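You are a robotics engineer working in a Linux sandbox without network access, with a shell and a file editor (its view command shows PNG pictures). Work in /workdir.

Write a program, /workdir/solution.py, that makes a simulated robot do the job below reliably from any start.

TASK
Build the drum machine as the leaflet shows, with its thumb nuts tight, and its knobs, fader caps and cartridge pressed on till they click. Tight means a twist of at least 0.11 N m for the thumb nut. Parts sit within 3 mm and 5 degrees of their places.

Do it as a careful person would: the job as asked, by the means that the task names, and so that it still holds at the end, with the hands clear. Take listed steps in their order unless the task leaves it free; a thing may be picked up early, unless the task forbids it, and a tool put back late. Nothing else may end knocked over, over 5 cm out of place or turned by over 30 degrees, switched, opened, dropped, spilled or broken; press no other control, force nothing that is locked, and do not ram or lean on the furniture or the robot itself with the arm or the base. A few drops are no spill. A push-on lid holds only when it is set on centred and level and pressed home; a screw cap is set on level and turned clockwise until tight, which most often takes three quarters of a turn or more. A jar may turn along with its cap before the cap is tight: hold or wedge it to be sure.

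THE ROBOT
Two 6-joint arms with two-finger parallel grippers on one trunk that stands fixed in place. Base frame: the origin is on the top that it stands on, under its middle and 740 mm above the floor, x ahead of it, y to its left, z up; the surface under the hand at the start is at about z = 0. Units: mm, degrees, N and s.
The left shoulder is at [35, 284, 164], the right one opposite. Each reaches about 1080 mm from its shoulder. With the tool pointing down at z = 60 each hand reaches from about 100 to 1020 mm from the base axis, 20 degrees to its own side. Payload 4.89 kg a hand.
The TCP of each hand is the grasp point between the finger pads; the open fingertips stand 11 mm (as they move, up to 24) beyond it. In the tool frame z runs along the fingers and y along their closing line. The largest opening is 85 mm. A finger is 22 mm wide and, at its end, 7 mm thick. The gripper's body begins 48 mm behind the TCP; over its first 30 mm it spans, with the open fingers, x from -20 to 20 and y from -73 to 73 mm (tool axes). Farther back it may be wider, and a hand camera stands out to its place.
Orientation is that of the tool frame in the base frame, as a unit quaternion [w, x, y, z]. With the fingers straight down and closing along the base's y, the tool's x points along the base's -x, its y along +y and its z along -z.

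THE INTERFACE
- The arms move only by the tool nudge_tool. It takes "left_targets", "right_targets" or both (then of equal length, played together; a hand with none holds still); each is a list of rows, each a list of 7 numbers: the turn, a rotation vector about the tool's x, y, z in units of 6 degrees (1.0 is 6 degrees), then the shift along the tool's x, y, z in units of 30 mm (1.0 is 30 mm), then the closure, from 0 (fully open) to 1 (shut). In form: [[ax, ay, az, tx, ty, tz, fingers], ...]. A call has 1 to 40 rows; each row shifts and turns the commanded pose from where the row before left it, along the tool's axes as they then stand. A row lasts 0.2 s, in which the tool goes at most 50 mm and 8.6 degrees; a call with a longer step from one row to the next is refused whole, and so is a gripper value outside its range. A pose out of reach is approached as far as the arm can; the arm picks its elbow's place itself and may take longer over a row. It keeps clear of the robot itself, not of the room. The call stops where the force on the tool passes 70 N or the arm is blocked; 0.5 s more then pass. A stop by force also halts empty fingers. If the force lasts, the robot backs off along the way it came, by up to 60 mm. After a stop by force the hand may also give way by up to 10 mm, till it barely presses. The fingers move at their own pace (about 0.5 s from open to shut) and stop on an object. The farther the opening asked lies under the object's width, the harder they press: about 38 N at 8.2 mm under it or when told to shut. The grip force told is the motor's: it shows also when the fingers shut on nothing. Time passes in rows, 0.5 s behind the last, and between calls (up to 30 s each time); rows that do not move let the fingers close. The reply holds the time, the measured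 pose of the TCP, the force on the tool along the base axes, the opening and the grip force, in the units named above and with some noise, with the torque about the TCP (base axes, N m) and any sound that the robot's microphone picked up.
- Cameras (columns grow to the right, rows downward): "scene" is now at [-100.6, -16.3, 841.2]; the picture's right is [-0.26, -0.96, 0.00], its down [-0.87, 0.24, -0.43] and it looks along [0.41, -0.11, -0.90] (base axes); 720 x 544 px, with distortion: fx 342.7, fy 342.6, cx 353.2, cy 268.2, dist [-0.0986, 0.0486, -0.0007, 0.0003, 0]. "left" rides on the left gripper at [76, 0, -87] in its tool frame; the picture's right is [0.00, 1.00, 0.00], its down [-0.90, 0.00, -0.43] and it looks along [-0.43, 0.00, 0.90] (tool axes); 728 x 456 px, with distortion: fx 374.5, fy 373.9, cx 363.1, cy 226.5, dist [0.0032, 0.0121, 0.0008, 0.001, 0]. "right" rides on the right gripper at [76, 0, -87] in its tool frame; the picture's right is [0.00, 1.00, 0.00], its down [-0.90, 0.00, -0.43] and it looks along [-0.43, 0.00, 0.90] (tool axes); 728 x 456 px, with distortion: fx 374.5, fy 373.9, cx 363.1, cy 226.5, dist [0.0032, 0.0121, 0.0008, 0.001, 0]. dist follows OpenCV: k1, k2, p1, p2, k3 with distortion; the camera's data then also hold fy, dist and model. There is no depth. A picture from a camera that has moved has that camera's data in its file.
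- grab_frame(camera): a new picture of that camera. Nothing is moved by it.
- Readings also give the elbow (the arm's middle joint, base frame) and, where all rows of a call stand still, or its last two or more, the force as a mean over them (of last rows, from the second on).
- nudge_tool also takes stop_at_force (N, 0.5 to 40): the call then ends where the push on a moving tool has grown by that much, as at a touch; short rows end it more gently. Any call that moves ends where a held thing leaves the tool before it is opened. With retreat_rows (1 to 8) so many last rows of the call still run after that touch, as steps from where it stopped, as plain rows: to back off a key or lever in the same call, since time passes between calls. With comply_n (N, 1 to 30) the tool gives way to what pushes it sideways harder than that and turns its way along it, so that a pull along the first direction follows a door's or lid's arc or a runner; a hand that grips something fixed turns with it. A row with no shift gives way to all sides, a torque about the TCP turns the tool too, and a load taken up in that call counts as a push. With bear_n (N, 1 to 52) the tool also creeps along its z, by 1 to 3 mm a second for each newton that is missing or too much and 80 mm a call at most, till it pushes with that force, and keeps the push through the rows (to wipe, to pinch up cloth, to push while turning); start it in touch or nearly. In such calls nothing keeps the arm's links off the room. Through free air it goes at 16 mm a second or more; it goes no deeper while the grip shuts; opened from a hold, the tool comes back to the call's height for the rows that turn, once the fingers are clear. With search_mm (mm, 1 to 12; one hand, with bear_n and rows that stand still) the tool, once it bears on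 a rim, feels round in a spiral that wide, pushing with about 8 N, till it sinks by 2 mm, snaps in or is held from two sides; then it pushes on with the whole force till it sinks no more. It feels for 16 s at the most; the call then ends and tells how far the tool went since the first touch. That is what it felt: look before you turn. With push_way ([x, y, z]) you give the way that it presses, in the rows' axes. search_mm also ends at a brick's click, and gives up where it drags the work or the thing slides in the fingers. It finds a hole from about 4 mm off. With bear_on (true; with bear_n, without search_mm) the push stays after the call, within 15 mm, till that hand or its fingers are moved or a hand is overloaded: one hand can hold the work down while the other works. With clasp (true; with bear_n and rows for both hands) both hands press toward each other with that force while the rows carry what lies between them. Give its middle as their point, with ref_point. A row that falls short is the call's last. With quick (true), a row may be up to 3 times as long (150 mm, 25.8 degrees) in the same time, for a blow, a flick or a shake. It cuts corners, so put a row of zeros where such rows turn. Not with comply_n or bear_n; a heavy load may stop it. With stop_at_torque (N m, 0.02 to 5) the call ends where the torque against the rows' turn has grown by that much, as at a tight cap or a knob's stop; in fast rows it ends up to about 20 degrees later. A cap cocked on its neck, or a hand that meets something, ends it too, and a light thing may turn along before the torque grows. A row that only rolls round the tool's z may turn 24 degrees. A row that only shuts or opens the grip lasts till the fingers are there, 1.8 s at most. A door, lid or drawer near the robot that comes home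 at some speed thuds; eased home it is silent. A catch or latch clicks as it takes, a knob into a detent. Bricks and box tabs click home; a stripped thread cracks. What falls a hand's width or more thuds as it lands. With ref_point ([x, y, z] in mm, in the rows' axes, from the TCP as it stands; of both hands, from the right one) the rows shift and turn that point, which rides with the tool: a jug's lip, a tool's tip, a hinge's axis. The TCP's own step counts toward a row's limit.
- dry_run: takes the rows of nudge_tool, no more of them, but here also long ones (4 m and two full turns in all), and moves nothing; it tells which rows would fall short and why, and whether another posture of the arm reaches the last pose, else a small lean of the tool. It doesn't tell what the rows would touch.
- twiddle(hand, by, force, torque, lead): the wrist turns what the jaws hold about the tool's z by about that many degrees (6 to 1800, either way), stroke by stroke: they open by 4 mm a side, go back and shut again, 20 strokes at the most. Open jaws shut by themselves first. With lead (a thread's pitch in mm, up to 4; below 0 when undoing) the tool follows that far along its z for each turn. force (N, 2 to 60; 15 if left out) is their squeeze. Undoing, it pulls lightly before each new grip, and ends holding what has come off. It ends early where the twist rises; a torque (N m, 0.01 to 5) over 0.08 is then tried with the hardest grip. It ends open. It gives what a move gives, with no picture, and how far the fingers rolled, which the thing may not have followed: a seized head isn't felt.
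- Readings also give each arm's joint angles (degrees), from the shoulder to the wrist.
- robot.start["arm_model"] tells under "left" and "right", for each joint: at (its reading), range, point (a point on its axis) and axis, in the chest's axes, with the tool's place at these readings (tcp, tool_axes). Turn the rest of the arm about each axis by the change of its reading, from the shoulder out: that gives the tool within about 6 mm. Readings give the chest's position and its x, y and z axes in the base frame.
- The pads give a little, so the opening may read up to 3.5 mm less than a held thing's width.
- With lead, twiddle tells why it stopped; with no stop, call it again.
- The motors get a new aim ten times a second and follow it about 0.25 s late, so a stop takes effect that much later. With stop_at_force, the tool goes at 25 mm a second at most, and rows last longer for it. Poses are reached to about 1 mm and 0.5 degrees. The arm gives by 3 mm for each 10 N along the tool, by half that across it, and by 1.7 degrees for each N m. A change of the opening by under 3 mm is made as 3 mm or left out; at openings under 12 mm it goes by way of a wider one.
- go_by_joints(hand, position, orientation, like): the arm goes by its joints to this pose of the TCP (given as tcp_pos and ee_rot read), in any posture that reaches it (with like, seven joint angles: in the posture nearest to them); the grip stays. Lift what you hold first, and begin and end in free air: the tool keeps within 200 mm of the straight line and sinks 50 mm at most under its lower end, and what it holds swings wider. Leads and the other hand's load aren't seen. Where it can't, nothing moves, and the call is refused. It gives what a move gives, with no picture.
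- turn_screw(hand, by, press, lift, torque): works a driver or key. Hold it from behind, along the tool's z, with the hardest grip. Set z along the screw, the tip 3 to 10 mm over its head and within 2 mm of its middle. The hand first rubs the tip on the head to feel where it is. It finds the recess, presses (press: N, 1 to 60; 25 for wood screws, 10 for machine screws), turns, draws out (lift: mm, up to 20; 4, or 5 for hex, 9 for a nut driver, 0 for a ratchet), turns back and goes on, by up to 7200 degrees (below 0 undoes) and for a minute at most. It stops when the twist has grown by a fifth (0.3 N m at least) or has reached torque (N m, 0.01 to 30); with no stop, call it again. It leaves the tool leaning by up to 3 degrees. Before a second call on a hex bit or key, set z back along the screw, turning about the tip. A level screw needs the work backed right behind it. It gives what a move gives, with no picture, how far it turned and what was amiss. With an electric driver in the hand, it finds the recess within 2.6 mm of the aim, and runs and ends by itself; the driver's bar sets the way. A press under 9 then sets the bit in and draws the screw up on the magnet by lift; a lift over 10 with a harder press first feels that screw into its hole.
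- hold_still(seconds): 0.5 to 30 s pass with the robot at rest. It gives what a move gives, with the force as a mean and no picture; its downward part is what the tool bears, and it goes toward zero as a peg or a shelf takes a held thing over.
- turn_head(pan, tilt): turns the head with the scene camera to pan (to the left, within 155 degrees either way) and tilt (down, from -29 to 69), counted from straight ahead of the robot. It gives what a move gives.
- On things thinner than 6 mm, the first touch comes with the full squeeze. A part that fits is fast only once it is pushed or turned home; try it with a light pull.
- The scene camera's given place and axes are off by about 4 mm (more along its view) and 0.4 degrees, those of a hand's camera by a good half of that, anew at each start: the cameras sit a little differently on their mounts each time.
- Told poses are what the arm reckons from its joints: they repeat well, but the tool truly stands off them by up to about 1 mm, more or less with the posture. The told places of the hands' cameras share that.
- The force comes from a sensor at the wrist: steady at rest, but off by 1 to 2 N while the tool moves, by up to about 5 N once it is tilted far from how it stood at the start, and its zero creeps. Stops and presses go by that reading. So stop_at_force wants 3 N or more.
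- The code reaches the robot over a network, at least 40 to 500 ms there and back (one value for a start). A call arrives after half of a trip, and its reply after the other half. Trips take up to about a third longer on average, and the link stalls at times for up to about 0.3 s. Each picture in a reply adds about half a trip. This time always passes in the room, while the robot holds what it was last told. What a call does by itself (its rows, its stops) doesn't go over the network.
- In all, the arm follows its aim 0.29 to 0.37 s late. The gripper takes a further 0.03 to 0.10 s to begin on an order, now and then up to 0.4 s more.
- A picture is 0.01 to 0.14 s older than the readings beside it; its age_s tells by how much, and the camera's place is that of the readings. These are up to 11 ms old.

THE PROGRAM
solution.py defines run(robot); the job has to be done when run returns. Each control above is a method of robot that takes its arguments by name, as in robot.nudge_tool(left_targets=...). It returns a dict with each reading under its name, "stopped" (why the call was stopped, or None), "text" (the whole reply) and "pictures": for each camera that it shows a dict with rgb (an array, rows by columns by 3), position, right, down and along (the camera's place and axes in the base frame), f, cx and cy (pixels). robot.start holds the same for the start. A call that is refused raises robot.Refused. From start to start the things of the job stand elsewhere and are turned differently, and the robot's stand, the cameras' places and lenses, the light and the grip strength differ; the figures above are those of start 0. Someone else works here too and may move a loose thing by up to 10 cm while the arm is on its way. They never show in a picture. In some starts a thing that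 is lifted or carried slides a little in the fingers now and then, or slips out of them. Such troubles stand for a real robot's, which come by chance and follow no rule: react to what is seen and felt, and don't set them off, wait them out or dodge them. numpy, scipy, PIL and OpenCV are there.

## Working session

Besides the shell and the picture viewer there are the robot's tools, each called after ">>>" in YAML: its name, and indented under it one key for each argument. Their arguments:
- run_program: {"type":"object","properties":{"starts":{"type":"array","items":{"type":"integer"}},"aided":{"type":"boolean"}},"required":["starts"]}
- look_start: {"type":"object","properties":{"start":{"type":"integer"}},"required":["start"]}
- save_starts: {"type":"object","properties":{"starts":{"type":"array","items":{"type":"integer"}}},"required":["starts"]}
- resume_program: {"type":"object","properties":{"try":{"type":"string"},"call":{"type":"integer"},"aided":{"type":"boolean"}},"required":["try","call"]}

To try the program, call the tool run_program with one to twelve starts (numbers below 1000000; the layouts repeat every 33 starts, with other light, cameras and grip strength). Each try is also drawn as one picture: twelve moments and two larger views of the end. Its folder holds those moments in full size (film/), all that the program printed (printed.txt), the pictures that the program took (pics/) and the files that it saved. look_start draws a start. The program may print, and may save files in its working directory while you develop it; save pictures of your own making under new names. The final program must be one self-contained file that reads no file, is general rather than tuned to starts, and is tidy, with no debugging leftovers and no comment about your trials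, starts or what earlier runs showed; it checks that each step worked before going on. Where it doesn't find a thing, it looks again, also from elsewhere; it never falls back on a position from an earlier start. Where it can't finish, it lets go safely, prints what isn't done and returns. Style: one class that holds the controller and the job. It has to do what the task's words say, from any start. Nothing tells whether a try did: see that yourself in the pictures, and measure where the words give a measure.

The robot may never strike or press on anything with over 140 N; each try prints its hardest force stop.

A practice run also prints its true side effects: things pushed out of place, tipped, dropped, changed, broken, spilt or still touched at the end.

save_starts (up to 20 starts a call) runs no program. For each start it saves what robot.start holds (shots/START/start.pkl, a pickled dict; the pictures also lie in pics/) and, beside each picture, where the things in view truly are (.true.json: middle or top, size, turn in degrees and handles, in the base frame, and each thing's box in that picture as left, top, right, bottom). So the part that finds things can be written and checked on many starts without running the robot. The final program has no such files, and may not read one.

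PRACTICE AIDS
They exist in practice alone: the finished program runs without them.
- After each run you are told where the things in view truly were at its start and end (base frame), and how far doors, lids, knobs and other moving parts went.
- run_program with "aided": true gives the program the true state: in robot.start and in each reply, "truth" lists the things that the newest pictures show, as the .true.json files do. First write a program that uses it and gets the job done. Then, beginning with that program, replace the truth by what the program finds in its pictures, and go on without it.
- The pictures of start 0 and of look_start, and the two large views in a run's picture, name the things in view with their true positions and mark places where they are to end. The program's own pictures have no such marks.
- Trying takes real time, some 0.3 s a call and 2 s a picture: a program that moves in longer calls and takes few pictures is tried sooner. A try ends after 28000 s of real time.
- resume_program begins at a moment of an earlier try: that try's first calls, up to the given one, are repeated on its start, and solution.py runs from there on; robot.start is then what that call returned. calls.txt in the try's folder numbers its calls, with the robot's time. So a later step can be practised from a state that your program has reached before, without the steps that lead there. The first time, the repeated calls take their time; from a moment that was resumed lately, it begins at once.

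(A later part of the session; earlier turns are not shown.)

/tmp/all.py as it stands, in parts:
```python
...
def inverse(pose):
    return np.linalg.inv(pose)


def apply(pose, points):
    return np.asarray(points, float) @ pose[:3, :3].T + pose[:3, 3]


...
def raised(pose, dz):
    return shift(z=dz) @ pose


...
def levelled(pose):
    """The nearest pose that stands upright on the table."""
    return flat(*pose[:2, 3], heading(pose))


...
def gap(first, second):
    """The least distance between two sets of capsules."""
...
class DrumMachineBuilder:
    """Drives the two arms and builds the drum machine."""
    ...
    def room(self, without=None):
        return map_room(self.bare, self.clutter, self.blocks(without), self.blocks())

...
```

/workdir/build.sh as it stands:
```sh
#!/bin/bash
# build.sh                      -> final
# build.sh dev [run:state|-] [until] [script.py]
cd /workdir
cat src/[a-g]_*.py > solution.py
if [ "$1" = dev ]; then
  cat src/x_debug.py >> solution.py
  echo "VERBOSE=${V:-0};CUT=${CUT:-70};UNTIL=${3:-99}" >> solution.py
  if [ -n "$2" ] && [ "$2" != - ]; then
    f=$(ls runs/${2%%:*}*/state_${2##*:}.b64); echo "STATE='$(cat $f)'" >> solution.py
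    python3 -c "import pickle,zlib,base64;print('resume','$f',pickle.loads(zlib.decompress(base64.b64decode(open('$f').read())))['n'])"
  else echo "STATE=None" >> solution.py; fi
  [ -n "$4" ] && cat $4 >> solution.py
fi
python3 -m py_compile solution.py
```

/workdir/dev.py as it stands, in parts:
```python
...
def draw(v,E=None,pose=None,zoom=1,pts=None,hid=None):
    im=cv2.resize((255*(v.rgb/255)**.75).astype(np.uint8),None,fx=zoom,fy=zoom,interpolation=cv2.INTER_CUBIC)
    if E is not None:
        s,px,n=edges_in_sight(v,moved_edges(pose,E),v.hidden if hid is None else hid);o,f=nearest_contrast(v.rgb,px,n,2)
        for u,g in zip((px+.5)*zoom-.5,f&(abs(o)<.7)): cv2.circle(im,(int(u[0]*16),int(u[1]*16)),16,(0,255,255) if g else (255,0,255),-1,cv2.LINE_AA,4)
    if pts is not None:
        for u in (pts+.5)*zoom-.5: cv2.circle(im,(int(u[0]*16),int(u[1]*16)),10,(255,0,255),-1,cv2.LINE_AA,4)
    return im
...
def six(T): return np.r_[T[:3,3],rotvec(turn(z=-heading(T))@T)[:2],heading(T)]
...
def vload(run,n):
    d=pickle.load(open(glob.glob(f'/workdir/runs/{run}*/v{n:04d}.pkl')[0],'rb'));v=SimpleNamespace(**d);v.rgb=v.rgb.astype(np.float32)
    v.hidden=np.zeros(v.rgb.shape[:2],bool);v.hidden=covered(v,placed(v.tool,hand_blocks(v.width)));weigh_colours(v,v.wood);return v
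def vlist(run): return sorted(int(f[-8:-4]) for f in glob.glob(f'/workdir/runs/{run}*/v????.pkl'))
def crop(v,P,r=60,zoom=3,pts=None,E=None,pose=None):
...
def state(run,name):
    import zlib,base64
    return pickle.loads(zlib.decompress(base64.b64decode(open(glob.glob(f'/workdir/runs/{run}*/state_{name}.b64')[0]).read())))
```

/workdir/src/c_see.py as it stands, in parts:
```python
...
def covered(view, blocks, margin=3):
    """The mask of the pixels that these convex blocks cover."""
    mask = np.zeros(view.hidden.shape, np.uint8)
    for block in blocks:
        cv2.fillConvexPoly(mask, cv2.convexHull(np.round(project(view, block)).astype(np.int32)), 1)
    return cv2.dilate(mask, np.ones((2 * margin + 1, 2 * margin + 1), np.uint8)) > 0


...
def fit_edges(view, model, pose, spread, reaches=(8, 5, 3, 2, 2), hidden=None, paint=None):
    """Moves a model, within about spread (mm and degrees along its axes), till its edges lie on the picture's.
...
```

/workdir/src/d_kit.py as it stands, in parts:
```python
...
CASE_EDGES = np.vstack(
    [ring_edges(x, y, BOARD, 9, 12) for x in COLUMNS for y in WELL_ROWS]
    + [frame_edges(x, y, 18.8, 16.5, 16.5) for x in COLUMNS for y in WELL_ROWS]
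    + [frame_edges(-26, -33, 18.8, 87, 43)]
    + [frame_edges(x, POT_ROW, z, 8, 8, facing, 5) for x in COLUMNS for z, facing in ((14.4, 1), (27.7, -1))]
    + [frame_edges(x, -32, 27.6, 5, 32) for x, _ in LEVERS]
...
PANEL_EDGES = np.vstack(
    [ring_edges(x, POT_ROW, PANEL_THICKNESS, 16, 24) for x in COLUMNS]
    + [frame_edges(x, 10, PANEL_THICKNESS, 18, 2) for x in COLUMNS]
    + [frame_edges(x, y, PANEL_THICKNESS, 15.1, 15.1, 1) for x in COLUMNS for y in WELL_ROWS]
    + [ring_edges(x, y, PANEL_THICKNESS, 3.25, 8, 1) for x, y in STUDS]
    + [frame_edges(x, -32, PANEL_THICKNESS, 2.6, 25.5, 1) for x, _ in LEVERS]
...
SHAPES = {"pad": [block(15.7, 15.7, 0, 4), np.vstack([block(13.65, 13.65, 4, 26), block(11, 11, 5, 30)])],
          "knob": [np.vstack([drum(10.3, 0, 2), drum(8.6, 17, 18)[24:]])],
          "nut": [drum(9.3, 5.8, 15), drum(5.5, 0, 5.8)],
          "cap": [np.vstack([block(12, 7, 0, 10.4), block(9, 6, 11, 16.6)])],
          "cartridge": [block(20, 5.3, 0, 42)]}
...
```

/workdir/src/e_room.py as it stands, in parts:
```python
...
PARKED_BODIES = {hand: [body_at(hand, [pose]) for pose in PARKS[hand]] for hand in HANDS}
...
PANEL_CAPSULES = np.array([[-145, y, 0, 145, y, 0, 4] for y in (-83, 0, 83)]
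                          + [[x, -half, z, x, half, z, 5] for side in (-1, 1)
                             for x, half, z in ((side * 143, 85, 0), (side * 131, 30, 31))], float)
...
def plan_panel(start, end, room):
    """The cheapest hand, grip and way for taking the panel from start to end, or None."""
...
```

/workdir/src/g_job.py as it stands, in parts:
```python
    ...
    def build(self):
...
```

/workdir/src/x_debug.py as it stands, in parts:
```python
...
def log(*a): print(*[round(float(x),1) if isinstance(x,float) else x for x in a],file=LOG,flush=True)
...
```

>>> run_program:
  starts: [0,1,2,12]
  aided: true

```text
start 0: the program ran to its end; ended at 576 s after 264 calls; force stops 0; side effects: none; picture: runs/024_start0/film.png
truly, at the start (base frame, mm): drum machine case middle [235.0, -182.0, 25.0], turned -23.0 degrees; red pad middle [448.0, 249.0, 15.0], turned -50.0 degrees; red pad middle [257.0, 112.0, 15.0], turned 143.0 degrees; yellow pad middle [603.0, 112.0, 15.0], turned 78.0 degrees; yellow pad middle [332.0, 220.0, 15.0], turned -60.0 degrees; green pad middle [384.0, 316.0, 15.0], turned -118.0 degrees; green pad middle [266.0, 12.0, 15.0], turned -131.0 degrees; blue pad middle [120.0, 205.0, 15.0], turned -60.0 degrees; blue pad middle [516.0, 112.0, 15.0], turned -138.0 degrees; top panel middle [350.0, -507.0, 18.0], turned 125.0 degrees; thumb nut middle [450.0, -76.0, 8.0], turned 92.0 degrees; thumb nut middle [419.0, 88.0, 8.0], turned -136.0 degrees; thumb nut middle [336.0, 38.0, 8.0], turned 161.0 degrees; thumb nut middle [234.0, 252.0, 8.0], turned -85.0 degrees; red knob middle [265.0, 342.0, 9.0], turned -50.0 degrees; yellow knob middle [186.0, 33.0, 9.0], turned -9.0 degrees
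truly, at the end (base frame, mm): drum machine case middle [235.0, -182.0, 25.0], turned -23.0 degrees; red pad middle [147.0, -157.0, 29.0], turned -112.0 degrees; red pad middle [129.0, -197.0, 29.0], turned 67.0 degrees; yellow pad middle [170.0, -214.0, 29.0], turned -23.0 degrees; yellow pad middle [188.0, -173.0, 29.0], turned -113.0 degrees; green pad middle [227.0, -191.0, 29.0], turned 157.0 degrees; blue pad middle [251.0, -248.0, 29.0], turned -113.0 degrees; blue pad middle [268.0, -207.0, 29.0], turned 157.0 degrees; top panel middle [252.0, -241.0, 66.0], turned 17.0 degrees; thumb nut middle [450.0, -76.0, 8.0], turned 92.0 degrees; thumb nut middle [419.0, 88.0, 8.0], turned -136.0 degrees; thumb nut middle [336.0, 38.0, 8.0], turned 161.0 degrees; thumb nut middle [234.0, 252.0, 8.0], turned -85.0 degrees; red knob middle [265.0, 342.0, 9.0], turned -50.0 degrees; yellow knob middle [186.0, 33.0, 9.0], turned -9.0 degrees; green knob middle [179.0, 254.0, 9.0], turned -162.0 degrees
Stopped: the panel, where a hand can carry it, was not found. Not done: panel, thumb nut, thumb nut, thumb nut, thumb nut, red knob, yellow knob, green knob, blue knob, fader cap, fader cap, cartridge.

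start 1: the program ran to its end; ended at 1214 s after 419 calls; force stops 0; side effects: none; picture: runs/024_start1/film.png
truly, at the start (base frame, mm): drum machine case middle [299.0, -229.0, 25.0], turned -91.0 degrees; red pad middle [268.0, 73.0, 15.0], turned 44.0 degrees; red pad middle [613.0, 90.0, 15.0], turned 93.0 degrees; yellow pad middle [172.0, -189.0, 15.0], turned 67.0 degrees; yellow pad middle [347.0, 129.0, 15.0], turned 62.0 degrees; green pad middle [408.0, 37.0, 15.0], turned 64.0 degrees; green pad middle [111.0, -160.0, 15.0], turned 173.0 degrees; blue pad middle [128.0, -72.0, 15.0], turned -74.0 degrees; blue pad middle [446.0, 154.0, 15.0], turned -75.0 degrees; top panel middle [301.0, -537.0, 18.0], turned 24.0 degrees; thumb nut middle [248.0, 207.0, 8.0], turned 102.0 degrees; thumb nut middle [537.0, 81.0, 8.0], turned 166.0 degrees; thumb nut middle [395.0, -37.0, 8.0], turned -42.0 degrees; thumb nut middle [327.0, 21.0, 8.0], turned -2.0 degrees; red knob middle [486.0, -20.0, 9.0], turned 43.0 degrees; yellow knob middle [215.0, -5.0, 9.0], turned 158.0 degrees
truly, at the end (base frame, mm): drum machine case middle [299.0, -229.0, 25.0], turned -91.0 degrees; red pad middle [289.0, -138.0, 29.0], turned -1.0 degrees; red pad middle [245.0, -136.0, 29.0], turned 89.0 degrees; yellow pad middle [288.0, -181.0, 29.0], turned 89.0 degrees; yellow pad middle [244.0, -180.0, 29.0], turned -1.0 degrees; green pad middle [244.0, -224.0, 29.0], turned -1.0 degrees; green pad middle [288.0, -225.0, 29.0], turned 179.0 degrees; blue pad middle [287.0, -269.0, 29.0], turned -91.0 degrees; blue pad middle [243.0, -268.0, 29.0], turned -91.0 degrees; top panel middle [299.0, -229.0, 52.0], turned -91.0 degrees; thumb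 nut middle [371.0, -100.0, 44.0], turned 53.0 degrees; thumb nut middle [367.0, -360.0, 44.0], turned 102.0 degrees; thumb nut middle [227.0, -358.0, 44.0], turned -92.0 degrees; thumb nut middle [327.0, 21.0, 8.0], turned -2.0 degrees; red knob middle [486.0, -20.0, 9.0], turned 43.0 degrees; yellow knob middle [215.0, -5.0, 9.0], turned 158.0 degrees
Stopped: the yellow nut did not go on. Not done: thumb nut, red knob, yellow knob, green knob, blue knob, fader cap, fader cap, cartridge.

start 2: the program ran to its end; ended at 1742 s after 647 calls; force stops 0; side effects: none; picture: runs/024_start2/film.png
truly, at the start (base frame, mm): drum machine case middle [324.0, -157.0, 25.0], turned -89.0 degrees; red pad middle [75.0, -59.0, 15.0], turned -167.0 degrees; red pad middle [387.0, 213.0, 15.0], turned 60.0 degrees; yellow pad middle [511.0, 194.0, 15.0], turned 95.0 degrees; yellow pad middle [450.0, 209.0, 15.0], turned -71.0 degrees; green pad middle [75.0, 130.0, 15.0], turned -22.0 degrees; green pad middle [141.0, -186.0, 15.0], turned -104.0 degrees; blue pad middle [385.0, 149.0, 15.0], turned 52.0 degrees; blue pad middle [243.0, 186.0, 15.0], turned 22.0 degrees; top panel middle [315.0, -534.0, 18.0], turned -41.0 degrees; thumb nut middle [104.0, 58.0, 8.0], turned -61.0 degrees; thumb nut middle [293.0, 165.0, 8.0], turned 114.0 degrees; thumb nut middle [365.0, 77.0, 8.0], turned 142.0 degrees; thumb nut middle [417.0, 91.0, 8.0], turned -18.0 degrees; red knob middle [484.0, 18.0, 9.0], turned 123.0 degrees; yellow knob middle [245.0, 35.0, 9.0], turned 36.0 degrees
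truly, at the end (base frame, mm): drum machine case middle [322.0, -157.0, 25.0], turned -89.0 degrees; red pad middle [265.0, -65.0, 29.0], turned 91.0 degrees; red pad middle [310.0, -65.0, 29.0], turned 1.0 degrees; yellow pad middle [267.0, -109.0, 29.0], turned 91.0 degrees; yellow pad middle [310.0, -109.0, 29.0], turned -89.0 degrees; green pad middle [312.0, -152.0, 29.0], turned -89.0 degrees; green pad middle [268.0, -153.0, 29.0], turned -89.0 degrees; blue pad middle [268.0, -198.0, 29.0], turned 2.0 degrees; blue pad middle [312.0, -197.0, 29.0], turned 1.0 degrees; top panel middle [323.0, -157.0, 52.0], turned -89.0 degrees; thumb nut middle [250.0, -28.0, 44.0], turned -67.0 degrees; thumb nut middle [395.0, -285.0, 44.0], turned -4.0 degrees; thumb nut middle [255.0, -288.0, 44.0], turned 67.0 degrees; thumb nut middle [390.0, -25.0, 44.0], turned -54.0 degrees; red knob middle [370.0, -64.0, 47.0], turned 115.0 degrees; yellow knob middle [371.0, -108.0, 47.0], turned 7.0 degrees
The drum machine is built.

start 12: the program ran to its end; ended at 1075 s after 342 calls; force stops 0; side effects: none; picture: runs/024_start12/film.png
truly, at the start (base frame, mm): drum machine case middle [313.0, -421.0, 25.0], turned -93.0 degrees; red pad middle [447.0, -193.0, 15.0], turned 129.0 degrees; red pad middle [320.0, -162.0, 15.0], turned 69.0 degrees; yellow pad middle [182.0, -244.0, 15.0], turned 114.0 degrees; yellow pad middle [84.0, -57.0, 15.0], turned -170.0 degrees; green pad middle [383.0, -107.0, 15.0], turned 15.0 degrees; green pad middle [470.0, -64.0, 15.0], turned -50.0 degrees; blue pad middle [313.0, 6.0, 15.0], turned -148.0 degrees; blue pad middle [117.0, -121.0, 15.0], turned -165.0 degrees; top panel middle [189.0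, -784.0, 18.0], turned -155.0 degrees; thumb nut middle [406.0, 4.0, 8.0], turned -113.0 degrees; thumb nut middle [297.0, -45.0, 8.0], turned -134.0 degrees; thumb nut middle [473.0, -273.0, 8.0], turned 100.0 degrees; thumb nut middle [579.0, -111.0, 8.0], turned 126.0 degrees; red knob middle [23.0, -98.0, 9.0], turned -22.0 degrees; yellow knob middle [253.0, -82.0, 9.0], turned -36.0 degrees
truly, at the end (base frame, mm): drum machine case middle [311.0, -420.0, 25.0], turned -93.0 degrees; red pad middle [261.0, -325.0, 29.0], turned 87.0 degrees; red pad middle [305.0, -327.0, 29.0], turned 87.0 degrees; yellow pad middle [303.0, -372.0, 29.0], turned 87.0 degrees; yellow pad middle [259.0, -369.0, 29.0], turned 177.0 degrees; green pad middle [301.0, -416.0, 29.0], turned -3.0 degrees; green pad middle [256.0, -413.0, 29.0], turned -93.0 degrees; blue pad middle [254.0, -457.0, 29.0], turned 177.0 degrees; blue pad middle [299.0, -459.0, 29.0], turned 177.0 degrees; top panel middle [312.0, -419.0, 52.0], turned -93.0 degrees; thumb nut middle [388.0, -294.0, 44.0], turned -175.0 degrees; thumb nut middle [235.0, -546.0, 46.0], turned 2.0 degrees; thumb nut middle [473.0, -273.0, 8.0], turned 100.0 degrees; thumb nut middle [579.0, -111.0, 8.0], turned 126.0 degrees; red knob middle [23.0, -98.0, 9.0], turned -22.0 degrees; yellow knob middle [253.0, -82.0, 9.0], turned -36.0 degrees
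Stopped: -2880 is not a number from -1800 to 1800. Not done: thumb nut, thumb nut, thumb nut, red knob, yellow knob, green knob, blue knob, fader cap, fader cap, cartridge.
```

```bash
cd /workdir
for k in 0 1 2 12; do echo "--- $k"; grep -E '^ *!|survey|END' runs/024_start$k/log.txt | cut -c1-190 | head -32; done
```

```text
--- 0
== 0 survey #0 t=0 cpu=1
 survey [ 236.5 -181.6    1.9   -0.     0.   -23.3] [ 349.7 -506.9   -0.6   -0.    -0.1  124.3] {'pad': 7, 'nut': 4, 'knob': 4, 'cap': 2, 'cartridge': 1}
  !scout #88 right [440 -40   0]
  !#221 nudge l  [373.0, -253.6, 104.5] F [-0.3, -0.2, -0.4] w 0.0 stopped in row 40 (left hand): the held thing left the tool; the commanded pose is now the measured one {'upper arm leant o
  !LOST #221 0.0 [ 373.  -253.6  104.5   -0.4   -0.1  -99.2]
  !lay_panel #223 False False
  !scout #226 right [440 -40   0]
  !scout #229 left [440 120  40]
  !scout #232 right [ 430 -400  -30]
  !scout #235 left [380 300   0]
  !scout #238 right [ 330 -120   90]
  !scout #241 left [300  60 -90]
  !scout #244 right [ 300 -700  -90]
  !scout #247 left [240  20   0]
  !scout #250 right [ 240 -120    0]
  !scout #252 right [ 400 -560    0]
  !scout #254 right [ 400 -270    0]
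  !scout #256 right [ 330 -560  -90]
  !scout #259 right [ 250 -190  180]
  !scout #262 left [400 140   0]
  !scout #264 left [250 150 180]
END #264 t=576
--- 1
== 0 survey #0 t=0 cpu=1
 survey [ 297.4 -230.    -0.4    0.     0.   -90.5] [ 303.7 -535.7   -0.5    0.     0.    24. ] {'pad': 8, 'nut': 4, 'knob': 4, 'cap': 2, 'cartridge': 1}
  !LOST #74 0.0 [ 172.1 -188.6   41.8   -0.1   -0.2   67.5]
  !take FAILED #76 40.0 seen True [ 172.3 -188.7    0.     0.     0.    67.7]
  !take FAILED #78 40.0 seen False [ 172.3 -188.7    0.     0.     0.    67.7]
  !case #279 False [ 299.2 -229.3   -0.3    0.     0.   -90.3] [ 299.2 -229.3   -0.3    0.     0.   -90.3]
  !case #281 False [ 299.2 -229.3   -0.3    0.     0.   -90.3] [ 299.2 -229.3   -0.3    0.     0.   -90.3]
  !scout #289 right [440 -40   0]
  !scout #349 right [440 -40   0]
  !scout #352 left [440 120  40]
  !scout #356 right [ 430 -400  -30]
  !scout #359 left [380 300   0]
  !scout #362 right [ 330 -120   90]
  !scout #365 left [300  60 -90]
  !scout #368 right [ 300 -700  -90]
  !scout #371 left [240  20   0]
  !fly FAILED #373 left [ 385.2 -397.3  140.     0.    -0.   130.4] [ 372.8 -355.   285.9    0.4    0.1  116.7]
  !fly FAILED #375 left [ 385.2 -397.3  140.     0.    -0.   130.4] [ 374.2 -355.7  285.8    0.4    0.1  116.7]
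  !take FAILED #375 32.1 seen True [ 385.2 -397.3    0.     0.     0.     0.4]
  !fly FAILED #377 left [ 385.2 -397.3  140.     0.    -0.   130.4] [ 374.5 -357.1  285.5    0.4    0.1  116.7]
  !fly FAILED #379 left [ 385.2 -397.3  140.     0.    -0.   130.4] [ 375.8 -357.5  285.8    0.4    0.1  116.7]
  !take FAILED #379 32.1 seen True [ 385.2 -397.3    0.     0.     0.     0.4]
  !fly FAILED #381 left [ 385.2 -397.3  140.     0.    -0.   130.4] [ 376.3 -359.2  284.9    0.4    0.1  116.7]
  !fly FAILED #383 left [ 385.2 -397.3  140.     0.    -0.   130.4] [ 377.4 -359.2  285.2    1.     0.1  116.7]
  !take FAILED #383 32.1 seen True [ 385.2 -397.3    0.     0.     0.     0.4]
  !fly FAILED #385 left [ 385.2 -397.3  140.     0.    -0.   130.4] [ 378.1 -359.7  284.8    1.     0.1  116.7]
  !fly FAILED #387 left [ 385.2 -397.3  140.     0.    -0.   130.4] [ 378.8 -361.5  284.4    1.     0.2  117.2]
  !take FAILED #387 32.1 seen True [ 385.2 -397.3    0.     0.     0.     0.4]
  !fly FAILED #389 left [ 385.2 -397.3  140.     0.    -0.   130.4] [ 379.8 -361.5  284.3    1.     0.2  117.2]
  !fly FAILED #391 left [ 385.2 -397.3  140.     0.    -0.   130.4] [ 380.5 -361.8  283.9    1.2    0.3  117.2]
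  !take FAILED #391 32.1 seen True [ 385.2 -397.3    0.     0.     0.     0.4]
  !fly FAILED #393 left [ 385.2 -397.3  140.     0.    -0.   130.4] [ 380.5 -361.8  283.9    1.2    0.3  117.2]
--- 2
== 0 survey #0 t=0 cpu=1
 survey [ 322.8 -160.3    0.5   -0.    -0.1  -88.4] [ 317.7 -531.5   -0.4    0.     0.   -40.4] {'pad': 8, 'nut': 4, 'knob': 4, 'cap': 2, 'cartridge': 1}
  !take FAILED #50 40.0 seen False [ 73.8 -59.3   0.    0.    0.   12.7]
  !scout #53 right [250.  -59.5   0. ]
  !scout #55 right [440 -40   0]
  !scout #58 left [440 120  40]
  !scout #61 right [ 430 -400  -30]
  !scout #64 left [380 300   0]
  !scout #67 right [ 330 -120   90]
  !case #71 True [ 324.1 -154.     0.3    0.     0.1  -88.3] [ 326.9 -157.1    0.5    0.    -0.   -88.3]
  !LOST #171 0.0 [ 140.4 -187.1   41.2   -0.     0.2  166.6]
  !take FAILED #173 40.0 seen True [ 139.6 -186.9    0.     0.     0.    76.2]
  !take FAILED #175 40.0 seen False [ 139.6 -186.9    0.     0.     0.    76.2]
  !take FAILED #382 32.0 seen False [482.5  17.7   0.    0.    0.   -0.4]
  !scout #385 right [372.7  17.9   0. ]
  !case #582 False [ 322.2 -157.6    0.    -0.    -0.   -88.9] [ 322.2 -157.6    0.    -0.    -0.   -88.9]
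  !case #586 False [ 322.6 -158.4    0.6    0.    -0.   -88.9] [ 322.6 -158.4    0.6    0.    -0.   -88.9]
  !case #590 False [ 322.6 -158.3    0.6    0.    -0.   -88.9] [ 322.6 -158.3    0.6    0.    -0.   -88.9]
  !case #605 False [ 322.5 -158.3    0.4    0.    -0.   -88.9] [ 322.5 -158.3    0.4    0.    -0.   -88.9]
  !case #609 False [ 322.7 -158.2    0.5    0.    -0.   -88.9] [ 322.7 -158.2    0.5    0.    -0.   -88.9]
  !case #613 False [ 322.6 -158.2    0.6    0.    -0.   -88.9] [ 322.6 -158.2    0.6    0.    -0.   -88.9]
END #647 t=1742
--- 12
== 0 survey #0 t=0 cpu=1
 survey [ 310.8 -418.6    1.    -0.     0.1  -92.9] [ 190.7 -781.    -0.5   -0.1    0.1 -155. ] {'pad': 8, 'nut': 4, 'knob': 4, 'cap': 2, 'cartridge': 1}
  !fly FAILED #17 left [ 310.9 -418.8  171.    -0.1   -0.  -162.9] [ 307.9 -387.   281.8   -0.    -0.1 -163.7]
  !fly FAILED #19 left [ 310.9 -418.8  171.    -0.1   -0.  -162.9] [ 308.2 -389.   280.8    0.3   -0.2 -163.7]
  !fly FAILED #21 left [ 310.9 -418.8  171.    -0.     0.1  -72.9] [ 307.5 -390.5  279.5    0.4   -0.1 -152.2]
  !fly FAILED #23 left [ 310.9 -418.8  171.    -0.     0.1  -72.9] [ 307.8 -393.2  279.3    0.8   -0.5 -140.4]
  !fly FAILED #25 left [ 310.9 -418.8  171.     0.1    0.    17.1] [ 308.  -395.5  277.7    1.1   -0.7 -112.8]
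  !fly FAILED #27 left [ 310.9 -418.8  171.     0.1    0.    17.1] [ 308.  -396.7  277.1    0.9   -1.2  -93.7]
  !case #29 True [ 310.8 -418.6    1.    -0.     0.1  -92.9] [ 316.1 -421.6   -0.9   -0.    -0.   -93.1]
  !case #40 False [ 316.1 -421.6   -0.9   -0.    -0.   -93.1] [ 316.1 -421.6   -0.9   -0.    -0.   -93.1]
  !case #42 True [ 316.1 -421.6   -0.9   -0.    -0.   -93.1] [ 311.8 -423.5    0.3   -0.     0.1  -93.2]
  !LOST #63 0.0 [ 446.8 -190.1   41.4   -0.     0.3 -141.1]
  !take FAILED #65 39.9 seen True [ 446.9 -190.2    0.     0.     0.    39. ]
  !take FAILED #67 39.9 seen False [ 446.9 -190.2    0.     0.     0.    39. ]
  !scout #70 right [ 336.9 -190.1    0. ]
  !case #82 False [ 312.  -423.3   -0.4   -0.1    0.   -93.1] [ 312.  -423.3   -0.4   -0.1    0.   -93.1]
  !case #84 True [ 312.  -423.3   -0.4   -0.1    0.   -93.1] [ 315.2 -418.6    0.6   -0.     0.1  -93.1]
  !case #109 True [ 315.3 -418.5   -0.2   -0.    -0.   -93.1] [ 310.7 -419.1    0.3   -0.1   -0.1  -92.9]
  !case #160 True [ 310.3 -418.    -0.    -0.1   -0.1  -92.9] [ 315.3 -422.5   -0.1   -0.1   -0.   -92.9]
  !case #209 True [ 315.4 -422.6   -0.5   -0.    -0.   -92.9] [ 311.2 -419.3   -0.3   -0.1   -0.   -92.9]
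  !take FAILED #225 39.9 seen True [313.5   3.9   0.    0.    0.   31.7]
  !fast #330 nut False 1.0 
END #342 t=1075
```

```bash
cd /workdir && sed -n '/== 9 panel/,/scout #226/p' runs/024_start0/log.txt | cut -c1-420; grep -n 'leant\|press of' runs/024_start*/log.txt | cut -c1-60 | awk -F: '{print $1}' | uniq -c; grep -m3 'leant\|press of' runs/024_start0/log.txt | cut -c1-400
```

```text
== 9 panel #206 t=420 cpu=10
 panel #206 left [ 349.7 -506.9   -0.6   -0.    -0.1  124.3] cost 1 [131. -22.  33.  -0.  -0. -90.]
   .207 nudge r  [253.1, -317.6, 607.2] F [-0.6, 1.1, -0.5] w 0.0  
   .208 nudge l  [349.3, -251.6, 139.3] F [-1.0, -0.2, 0.4] w 30.0  
   .209 nudge l  [349.3, -251.6, 139.5] F [-1.1, -0.2, 0.4] w 30.0  
   .210 look l
   .211 nudge l  [295.3, -385.7, 139.0] F [-0.6, 0.8, 0.4] w 30.0  
   .212 look l
   .213 nudge l  [294.2, -385.6, 124.6] F [0.0, -0.2, 0.3] w 30.0  
   .214 nudge l {'stop_at_force': 6.0} [294.4, -385.6, 33.2] F [-0.6, -0.5, 1.3] w 30.0  
   .215 nudge l  [294.4, -385.6, 33.3] F [-0.6, -0.6, 1.2] w 30.0  
   .216 nudge l  [294.4, -385.6, 33.3] F [-0.4, -0.7, 1.2] w 30.0  
   .217 nudge l  [293.3, -386.5, 33.2] F [-0.3, -0.1, 0.9] w 30.0  
   .218 nudge l  [293.3, -386.4, 33.3] F [-0.7, 0.3, 1.1] w 8.1  
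   .219 nudge l  [292.9, -386.2, 103.4] F [0.3, 0.3, -3.5] w 8.1  
   .220 look l
  panel in hand #220 (array([131.1, -21.3,  33.6,  -0.8,  -0. , -89.5]), array([ 231. , -253.8,   67.8,   -0.2,   -0.9,  147.3])) [([349.0, -507.0, 86.0], 124.0, 1)]
  !#221 nudge l  [373.0, -253.6, 104.5] F [-0.3, -0.2, -0.4] w 0.0 stopped in row 40 (left hand): the held thing left the tool; the commanded pose is now the measured one {'upper arm leant on something, up to 10 N': ''}
  !LOST #221 0.0 [ 373.  -253.6  104.5   -0.4   -0.1  -99.2]
   .222 nudge l  [373.0, -253.6, 104.7] F [-0.3, -0.3, -0.2] w 30.0  
   .223 nudge l  [372.8, -253.6, 140.2] F [-0.1, 0.5, -1.1] w 30.0  
  !lay_panel #223 False False
   .224 nudge l  [158.4, 224.9, 607.4] F [-0.7, -0.3, -0.7] w 30.0  
   .225 nudge r  [440.7, -39.6, 329.8] F [-0.3, 0.3, -0.4] w 0.0  
   .226 look r
  !scout #226 right [440 -40   0]
      1 runs/024_start0/log.txt
  !#221 nudge l  [373.0, -253.6, 104.5] F [-0.3, -0.2, -0.4] w 0.0 stopped in row 40 (left hand): the held thing left the tool; the commanded pose is now the measured one {'upper arm leant on something, up to 10 N': ''}
```

View /workdir/runs/024_start0/film.png

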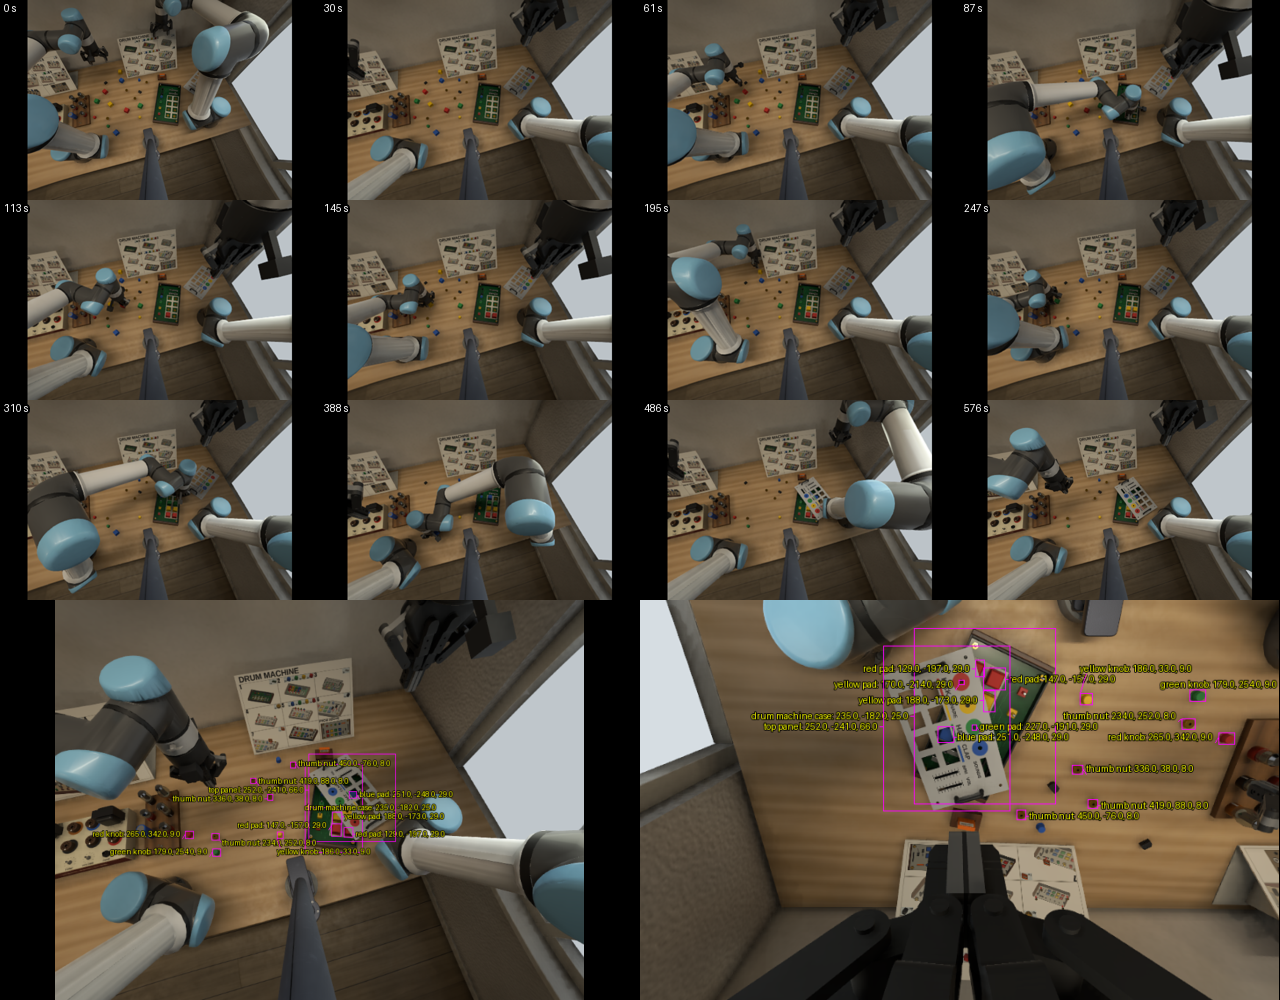

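```bash
cd /workdir && cat > t23.py <<'E'
from dev import *
st=state('024_start0','09')['vars'];b=DrumMachineBuilder.__new__(DrumMachineBuilder);vars(b).update(st)
p=plan_panel(b.panel,raised(b.case,34),b.room(b.panel))
for pose in p.way:
    plate=np.hstack([apply(pose,PANEL_CAPSULES[:,:6].reshape(-1,3)).reshape(-1,6),PANEL_CAPSULES[:,6:]])
    print(six(pose)[[0,1,5]],[round(gap(plate,x)) for x in PARKED_BODIES['right']],end='; ')
E
python3 t23.py; echo; sed -n '/== 11 thumb/,$p' runs/024_start12/log.txt | cut -c1-330 | tail -32; grep -h 'twidd' runs/024_start[12]/log.txt | cut -c1-250
```

```text
[ 349.66 -506.88  124.3 ] [49, 49, 49, 49]; [ 341.52 -483.66  113.75] [59, 59, 59, 39]; [ 333.38 -460.44  103.2 ] [84, 84, 84, 28]; [ 325.24 -437.22   92.66] [91, 91, 91, 38]; [ 317.1  -414.     82.11] [81, 81, 81, 45]; [ 308.96 -390.78   71.56] [54, 54, 54, 42]; [ 300.82 -367.56   61.02] [11, 11, 11, 11]; [ 292.68 -344.34   50.47] [-12, -12, -12, -12]; [ 284.54 -321.13   39.92] [2, 2, 2, 2]; [ 276.4  -297.91   29.38] [13, 13, 13, -20]; [ 268.26 -274.69   18.83] [10, -4, 10, -21]; [ 260.12 -251.47    8.29] [4, -6, 4, -14]; [ 251.98 -228.25   -2.26] [30, -6, 30, 13]; [ 243.84 -205.03  -12.81] [47, 13, 75, 24]; [ 235.7  -181.81  -23.35] [63, 34, 115, 39]; 
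   .313 nudge r {'stop_at_force': 6.01} [237.3, -545.2, 93.1] F [0.1, -0.4, -0.1] w 19.5  
   .314 nudge r  [237.3, -545.2, 93.2] F [-0.3, -0.4, -0.2] w 19.5  
   .315 nudge r  [236.6, -546.1, 92.9] F [0.0, 0.2, -0.7] w 19.5  
   .316 nudge r  [237.3, -545.1, 92.9] F [-0.1, 0.2, -0.7] w 19.5  
   .317 nudge r {'stop_at_force': 5.01} [236.3, -546.2, 74.1] F [0.0, -0.7, -2.9] w 19.5 stopped in row 6 (right hand):  changed 
  insert #317 nut True [-0.6 -0.8  5.4]  case [ 312.5 -418.6   -0.3  -92.6]
   .318 nudge r  [237.4, -545.5, 74.1] F [0.4, 0.5, -1.3] w 25.7  
   .319 nudge r {'stop_at_force': 6.0} [237.8, -544.6, 74.0] F [0.0, 0.8, -0.9] w 25.7  
   .320 nudge r  [237.8, -544.6, 74.1] F [0.3, 0.7, -0.9] w 25.7  
   .321 nudge r  [237.4, -545.2, 74.1] F [-0.1, 0.6, -1.1] w 25.7  
   .322 nudge r  [238.1, -546.0, 73.9] F [-0.1, -0.3, -0.4] w 25.7  
   .323 twidd r {'by': 1800, 'lead': 0.8, 'torque': 0.2} [237.0, -546.4, 73.3] F [-0.9, 0.1, -1.0] w 29.7  {'fingers rolled': '420.0', 'strokes': '7'}
   .324 twidd r {'by': 720, 'lead': 0.8, 'torque': 0.2} [236.7, -546.4, 72.9] F [-0.2, 0.2, -1.0] w 29.7  {'fingers rolled': '420.0', 'strokes': '7'}
   .325 twidd r {'by': 360, 'lead': 0.8, 'torque': 0.16} [236.0, -546.3, 71.8] F [0.0, 0.4, -0.4] w 29.7  {'fingers rolled': '360.0', 'strokes': '6'}
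   .326 twidd r {'by': 360, 'lead': 0.8, 'torque': 0.14} [235.0, -546.2, 71.3] F [1.0, -0.2, 0.2] w 29.7  {'fingers rolled': '360.0', 'strokes': '6'}
   .327 nudge r  [235.0, -546.2, 71.3] F [0.7, -0.2, 0.2] w 26.4  
   .328 nudge r  [236.5, -545.9, 96.9] F [-0.2, -0.1, -0.6] w 26.4  
   .329 nudge r  [236.5, -545.9, 96.8] F [-0.1, -0.5, -0.4] w 0.0  
   .330 nudge r {'stop_at_force': 4.06} [236.0, -545.6, 77.4] F [0.3, -0.4, 0.6] w 0.0 stopped in row 7 (right hand):  changed 
  !fast #330 nut False 1.0 
   .331 nudge r  [235.8, -545.3, 86.9] F [-0.1, 0.0, -1.0] w 0.0  
   .332 nudge r  [236.7, -545.4, 140.1] F [-0.2, -0.4, -0.6] w 30.0  
   .333 nudge r {'stop_at_force': 6.01} [236.6, -546.0, 69.8] F [0.2, 0.0, 0.4] w 30.0  
   .334 nudge r  [237.2, -545.1, 69.5] F [-0.1, 0.4, 0.4] w 30.0  
   .335 nudge r  [237.2, -545.1, 69.5] F [0.2, 0.1, 0.3] w 30.0  
   .336 nudge r  [236.8, -545.7, 69.5] F [-0.4, -0.5, -0.3] w 30.0  
   .337 nudge r  [236.3, -546.2, 69.8] F [-1.6, -1.6, 0.1] w 19.1  
   .339 nudge r {'stop_at_force': 6.01} [236.3, -546.2, 69.8] F [0.6, -0.5, 0.5] w 19.1 stopped in row 2 (right hand):  changed 
   .340 nudge r {'stop_at_force': 6.01} [236.3, -546.2, 69.8] F [0.6, -0.1, 1.0] w 19.1 stopped in row 2 (right hand):  changed 
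   .341 nudge r  [236.9, -545.4, 69.7] F [0.3, -0.1, -0.6] w 26.4  
   .342 nudge r  [236.7, -545.9, 259.4] F [0.3, 0.8, -0.6] w 26.4  
END #342 t=1075
   .259 twidd r {'by': 1800, 'lead': 0.8, 'torque': 0.2} [370.0, -100.0, 71.2] F [-0.7, 1.1, 0.4] w 29.7  {'fingers rolled': '1060.0', 'strokes': '7'}
   .260 twidd r {'by': 720, 'lead': 0.8, 'torque': 0.2} [369.8, -100.3, 68.4] F [-1.1, 0.9, 0.7] w 30.8  {'fingers rolled': '720.0', 'strokes': '5'}
   .261 twidd r {'by': 360, 'lead': 0.8, 'torque': 0.16} [369.7, -100.2, 67.3] F [-1.4, 0.6, 0.6] w 30.5  {'fingers rolled': '360.0', 'strokes': '3'}
   .262 twidd r {'by': 360, 'lead': 0.8, 'torque': 0.14} [369.9, -100.3, 67.1] F [-0.9, 0.7, 0.5] w 29.2 the twist at the wrist rose to the torque ask {'fingers rolled': '39.0', 'strokes': '2'}
   .310 twidd l {'by': 1800, 'lead': 0.8, 'torque': 0.2} [227.2, -358.8, 72.7] F [-1.4, -0.9, -0.2] w 30.5  {'fingers rolled': '1080.0', 'strokes': '7'}
   .311 twidd l {'by': 720, 'lead': 0.8, 'torque': 0.2} [227.2, -358.2, 71.2] F [-0.7, -1.1, 0.1] w 29.7  {'fingers rolled': '720.0', 'strokes': '5'}
   .312 twidd l {'by': 360, 'lead': 0.8, 'torque': 0.16} [226.9, -358.3, 70.7] F [-1.1, -0.1, -0.9] w 29.7  {'fingers rolled': '360.0', 'strokes': '3'}
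   .313 twidd l {'by': 360, 'lead': 0.8, 'torque': 0.14} [226.9, -358.1, 70.8] F [0.2, 0.0, 0.2] w 30.5 the twist at the wrist rose to the torque ask {'fingers rolled': '1.0', 'strokes': '2'}
   .338 twidd l {'by': 1800, 'lead': 0.8, 'torque': 0.2} [367.2, -360.0, 73.6] F [-0.2, -0.8, 0.2] w 30.5  {'fingers rolled': '1130.0', 'strokes': '7'}
   .339 twidd l {'by': 720, 'lead': 0.8, 'torque': 0.2} [366.8, -359.8, 72.8] F [-0.2, 0.0, 0.0] w 29.7  {'fingers rolled': '720.0', 'strokes': '5'}
   .340 twidd l {'by': 360, 'lead': 0.8, 'torque': 0.16} [366.9, -360.0, 72.5] F [0.0, 0.1, -0.3] w 30.5 the twist at the wrist rose to the torque ask {'fingers rolled': '306.0', 'strokes': '4'}
   .285 twidd r {'by': 1800, 'lead': 0.8, 'torque': 0.2} [390.9, -25.0, 70.9] F [0.5, -0.1, 0.1] w 30.8  {'fingers rolled': '1140.0', 'strokes': '7'}
   .286 twidd r {'by': 720, 'lead': 0.8, 'torque': 0.2} [390.2, -25.0, 70.2] F [0.2, 0.0, 0.1] w 30.8  {'fingers rolled': '720.0', 'strokes': '5'}
   .287 twidd r {'by': 360, 'lead': 0.8, 'torque': 0.16} [390.0, -24.9, 69.1] F [0.2, -0.4, -0.2] w 30.8 the twist at the wrist rose to the torque ask {'fingers rolled': '306.0', 'strokes': '4'}
   .314 twidd l {'by': 1800, 'lead': 0.8, 'torque': 0.2} [255.5, -289.0, 71.2] F [0.7, -0.1, -0.5] w 29.5  {'fingers rolled': '1100.0', 'strokes': '7'}
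   .315 twidd l {'by': 720, 'lead': 0.8, 'torque': 0.2} [255.3, -288.4, 69.2] F [0.4, -0.3, -0.7] w 29.5  {'fingers rolled': '720.0', 'strokes': '5'}
   .316 twidd l {'by': 360, 'lead': 0.8, 'torque': 0.16} [255.0, -288.1, 68.8] F [0.6, -0.1, -1.1] w 29.5  {'fingers rolled': '360.0', 'strokes': '3'}
   .317 twidd l {'by': 360, 'lead': 0.8, 'torque': 0.14} [255.0, -287.9, 68.9] F [0.3, 0.1, -0.7] w 29.5 the twist at the wrist rose to the torque ask {'fingers rolled': '19.0', 'strokes': '2'}
   .344 twidd l {'by': 1800, 'lead': 0.8, 'torque': 0.2} [395.4, -286.2, 73.5] F [0.7, -0.2, -0.6] w 29.5  {'fingers rolled': '1090.0', 'strokes': '7'}
   .345 twidd l {'by': 720, 'lead': 0.8, 'torque': 0.2} [394.8, -285.9, 72.2] F [0.5, -0.4, -1.1] w 29.5  {'fingers rolled': '720.0', 'strokes': '5'}
   .346 twidd l {'by': 360, 'lead': 0.8, 'torque': 0.16} [395.1, -285.8, 72.1] F [0.7, -0.3, -0.6] w 29.5  {'fingers rolled': '360.0', 'strokes': '3'}
   .347 twidd l {'by': 360, 'lead': 0.8, 'torque': 0.14} [394.8, -286.1, 72.1] F [1.0, 0.0, -0.7] w 29.5 the twist at the wrist rose to the torque ask {'fingers rolled': '81.0', 'strokes': '3'}
   .372 twidd l {'by': 1800, 'lead': 0.8, 'torque': 0.2} [250.1, -28.8, 72.3] F [0.3, 0.1, -0.8] w 29.5  {'fingers rolled': '1100.0', 'strokes': '7'}
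   .373 twidd l {'by': 720, 'lead': 0.8, 'torque': 0.2} [249.8, -28.8, 70.6] F [0.6, -0.6, -1.0] w 29.5  {'fingers rolled': '720.0', 'strokes': '5'}
   .374 twidd l {'by': 360, 'lead': 0.8, 'torque': 0.16} [249.7, -28.8, 70.2] F [0.4, -0.2, -1.1] w 29.5  {'fingers rolled': '360.0', 'strokes': '3'}
   .375 twidd l {'by': 360, 'lead': 0.8, 'torque': 0.14} [250.0, -28.9, 70.5] F [0.3, -0.1, -1.0] w 29.5 the twist at the wrist rose to the torque ask {'fingers rolled': '1.0', 'strokes': '2'}
```

```bash
cd /workdir && cat > t24.py <<'E'
from dev import *
ims=[]
for run,n in (('024_start1',279),('024_start1',281),('024_start2',582),('024_start2',605),('024_start12',40),('024_start2',50)):
    v=vload(run+'/../'+run,n) if 0 else None
    d=glob.glob(f'runs/{run}/v{n:04d}.pkl');v=vload(run+'/.',n)
    on=len(v.fitted)>=8;E=PANEL_EDGES if on else CASE_EDGES;T=raised(levelled(v.case),34*on)
    hid=v.hidden|covered(v,[apply(v.case@p.pose,c) for p in v.fitted for c in SHAPES[p.kind]])
    f=fit_edges(v,E,T,[3,3,1.5,.2,.2,1],hidden=hid);print(run,n,f.share,f.count,six(inverse(T)@f.pose))
    ims.append(draw(v,E,f.pose,hid=hid))
cv2.imwrite('view/a.png',np.vstack([np.hstack(ims[i:i+2]) for i in (0,2,4)])[...,::-1])
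E
sed -i "s#glob.glob(f'/workdir/runs/{run}\*/v{n:04d}.pkl')\[0\]#rdir(run)+f'/v{n:04d}.pkl'#; s#glob.glob(f'/workdir/runs/{run}\*/v????.pkl')#glob.glob(rdir(run)+'/v????.pkl')#; s#glob.glob(f'/workdir/runs/{run}\*/state_{name}.b64')\[0\]#rdir(run)+f'/state_{name}.b64'#" dev.py
cat >> dev.py <<'E'
def rdir(run):
    import os
    return f'/workdir/runs/{run}' if os.path.isdir(f'/workdir/runs/{run}') else glob.glob(f'/workdir/runs/{run}*')[0]
def bot(run,name):
    b=DrumMachineBuilder(SimpleNamespace(start=state(run,name)['vars']['reading']));vars(b).update(state(run,name)['vars']);return b
def save(ims,cols,f=1):
    h=max(i.shape[0] for i in ims);w=max(i.shape[1] for i in ims);ims=[np.pad(i,((0,h-i.shape[0]),(0,w-i.shape[1]),(0,0))) for i in ims];ims+=[ims[0]*0]*(-len(ims)%cols)
    cv2.imwrite('/workdir/view/a.png',cv2.resize(np.vstack([np.hstack(ims[i:i+cols]) for i in range(0,len(ims),cols)]),None,fx=f,fy=f,interpolation=cv2.INTER_AREA)[...,::-1])
E
sed -i 's#ls runs/${2%%:\*}\*/state#ls runs/${2%%:*}/state#' build.sh; python3 t24.py
```

```text
024_start1 279 0.9811320754716981 52 [-0.11 -0.36  0.18  0.01  0.01 -0.24]
024_start1 281 1.0 51 [-0.17 -0.34  0.16  0.   -0.   -0.24]
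024_start2 582 0.8275862068965517 48 [ 0.01  0.24  0.07  0.04 -0.05 -0.05]
024_start2 605 0.8545454545454545 47 [-0.46 -0.1   0.05  0.06  0.   -0.03]
024_start12 40 0.9523809523809523 420 [ 2.12 -4.07 -0.19 -0.06  0.04 -0.02]
024_start2 50 0.8743455497382199 167 [ 0.02 -0.44  0.3   0.03  0.03  0.04]
```

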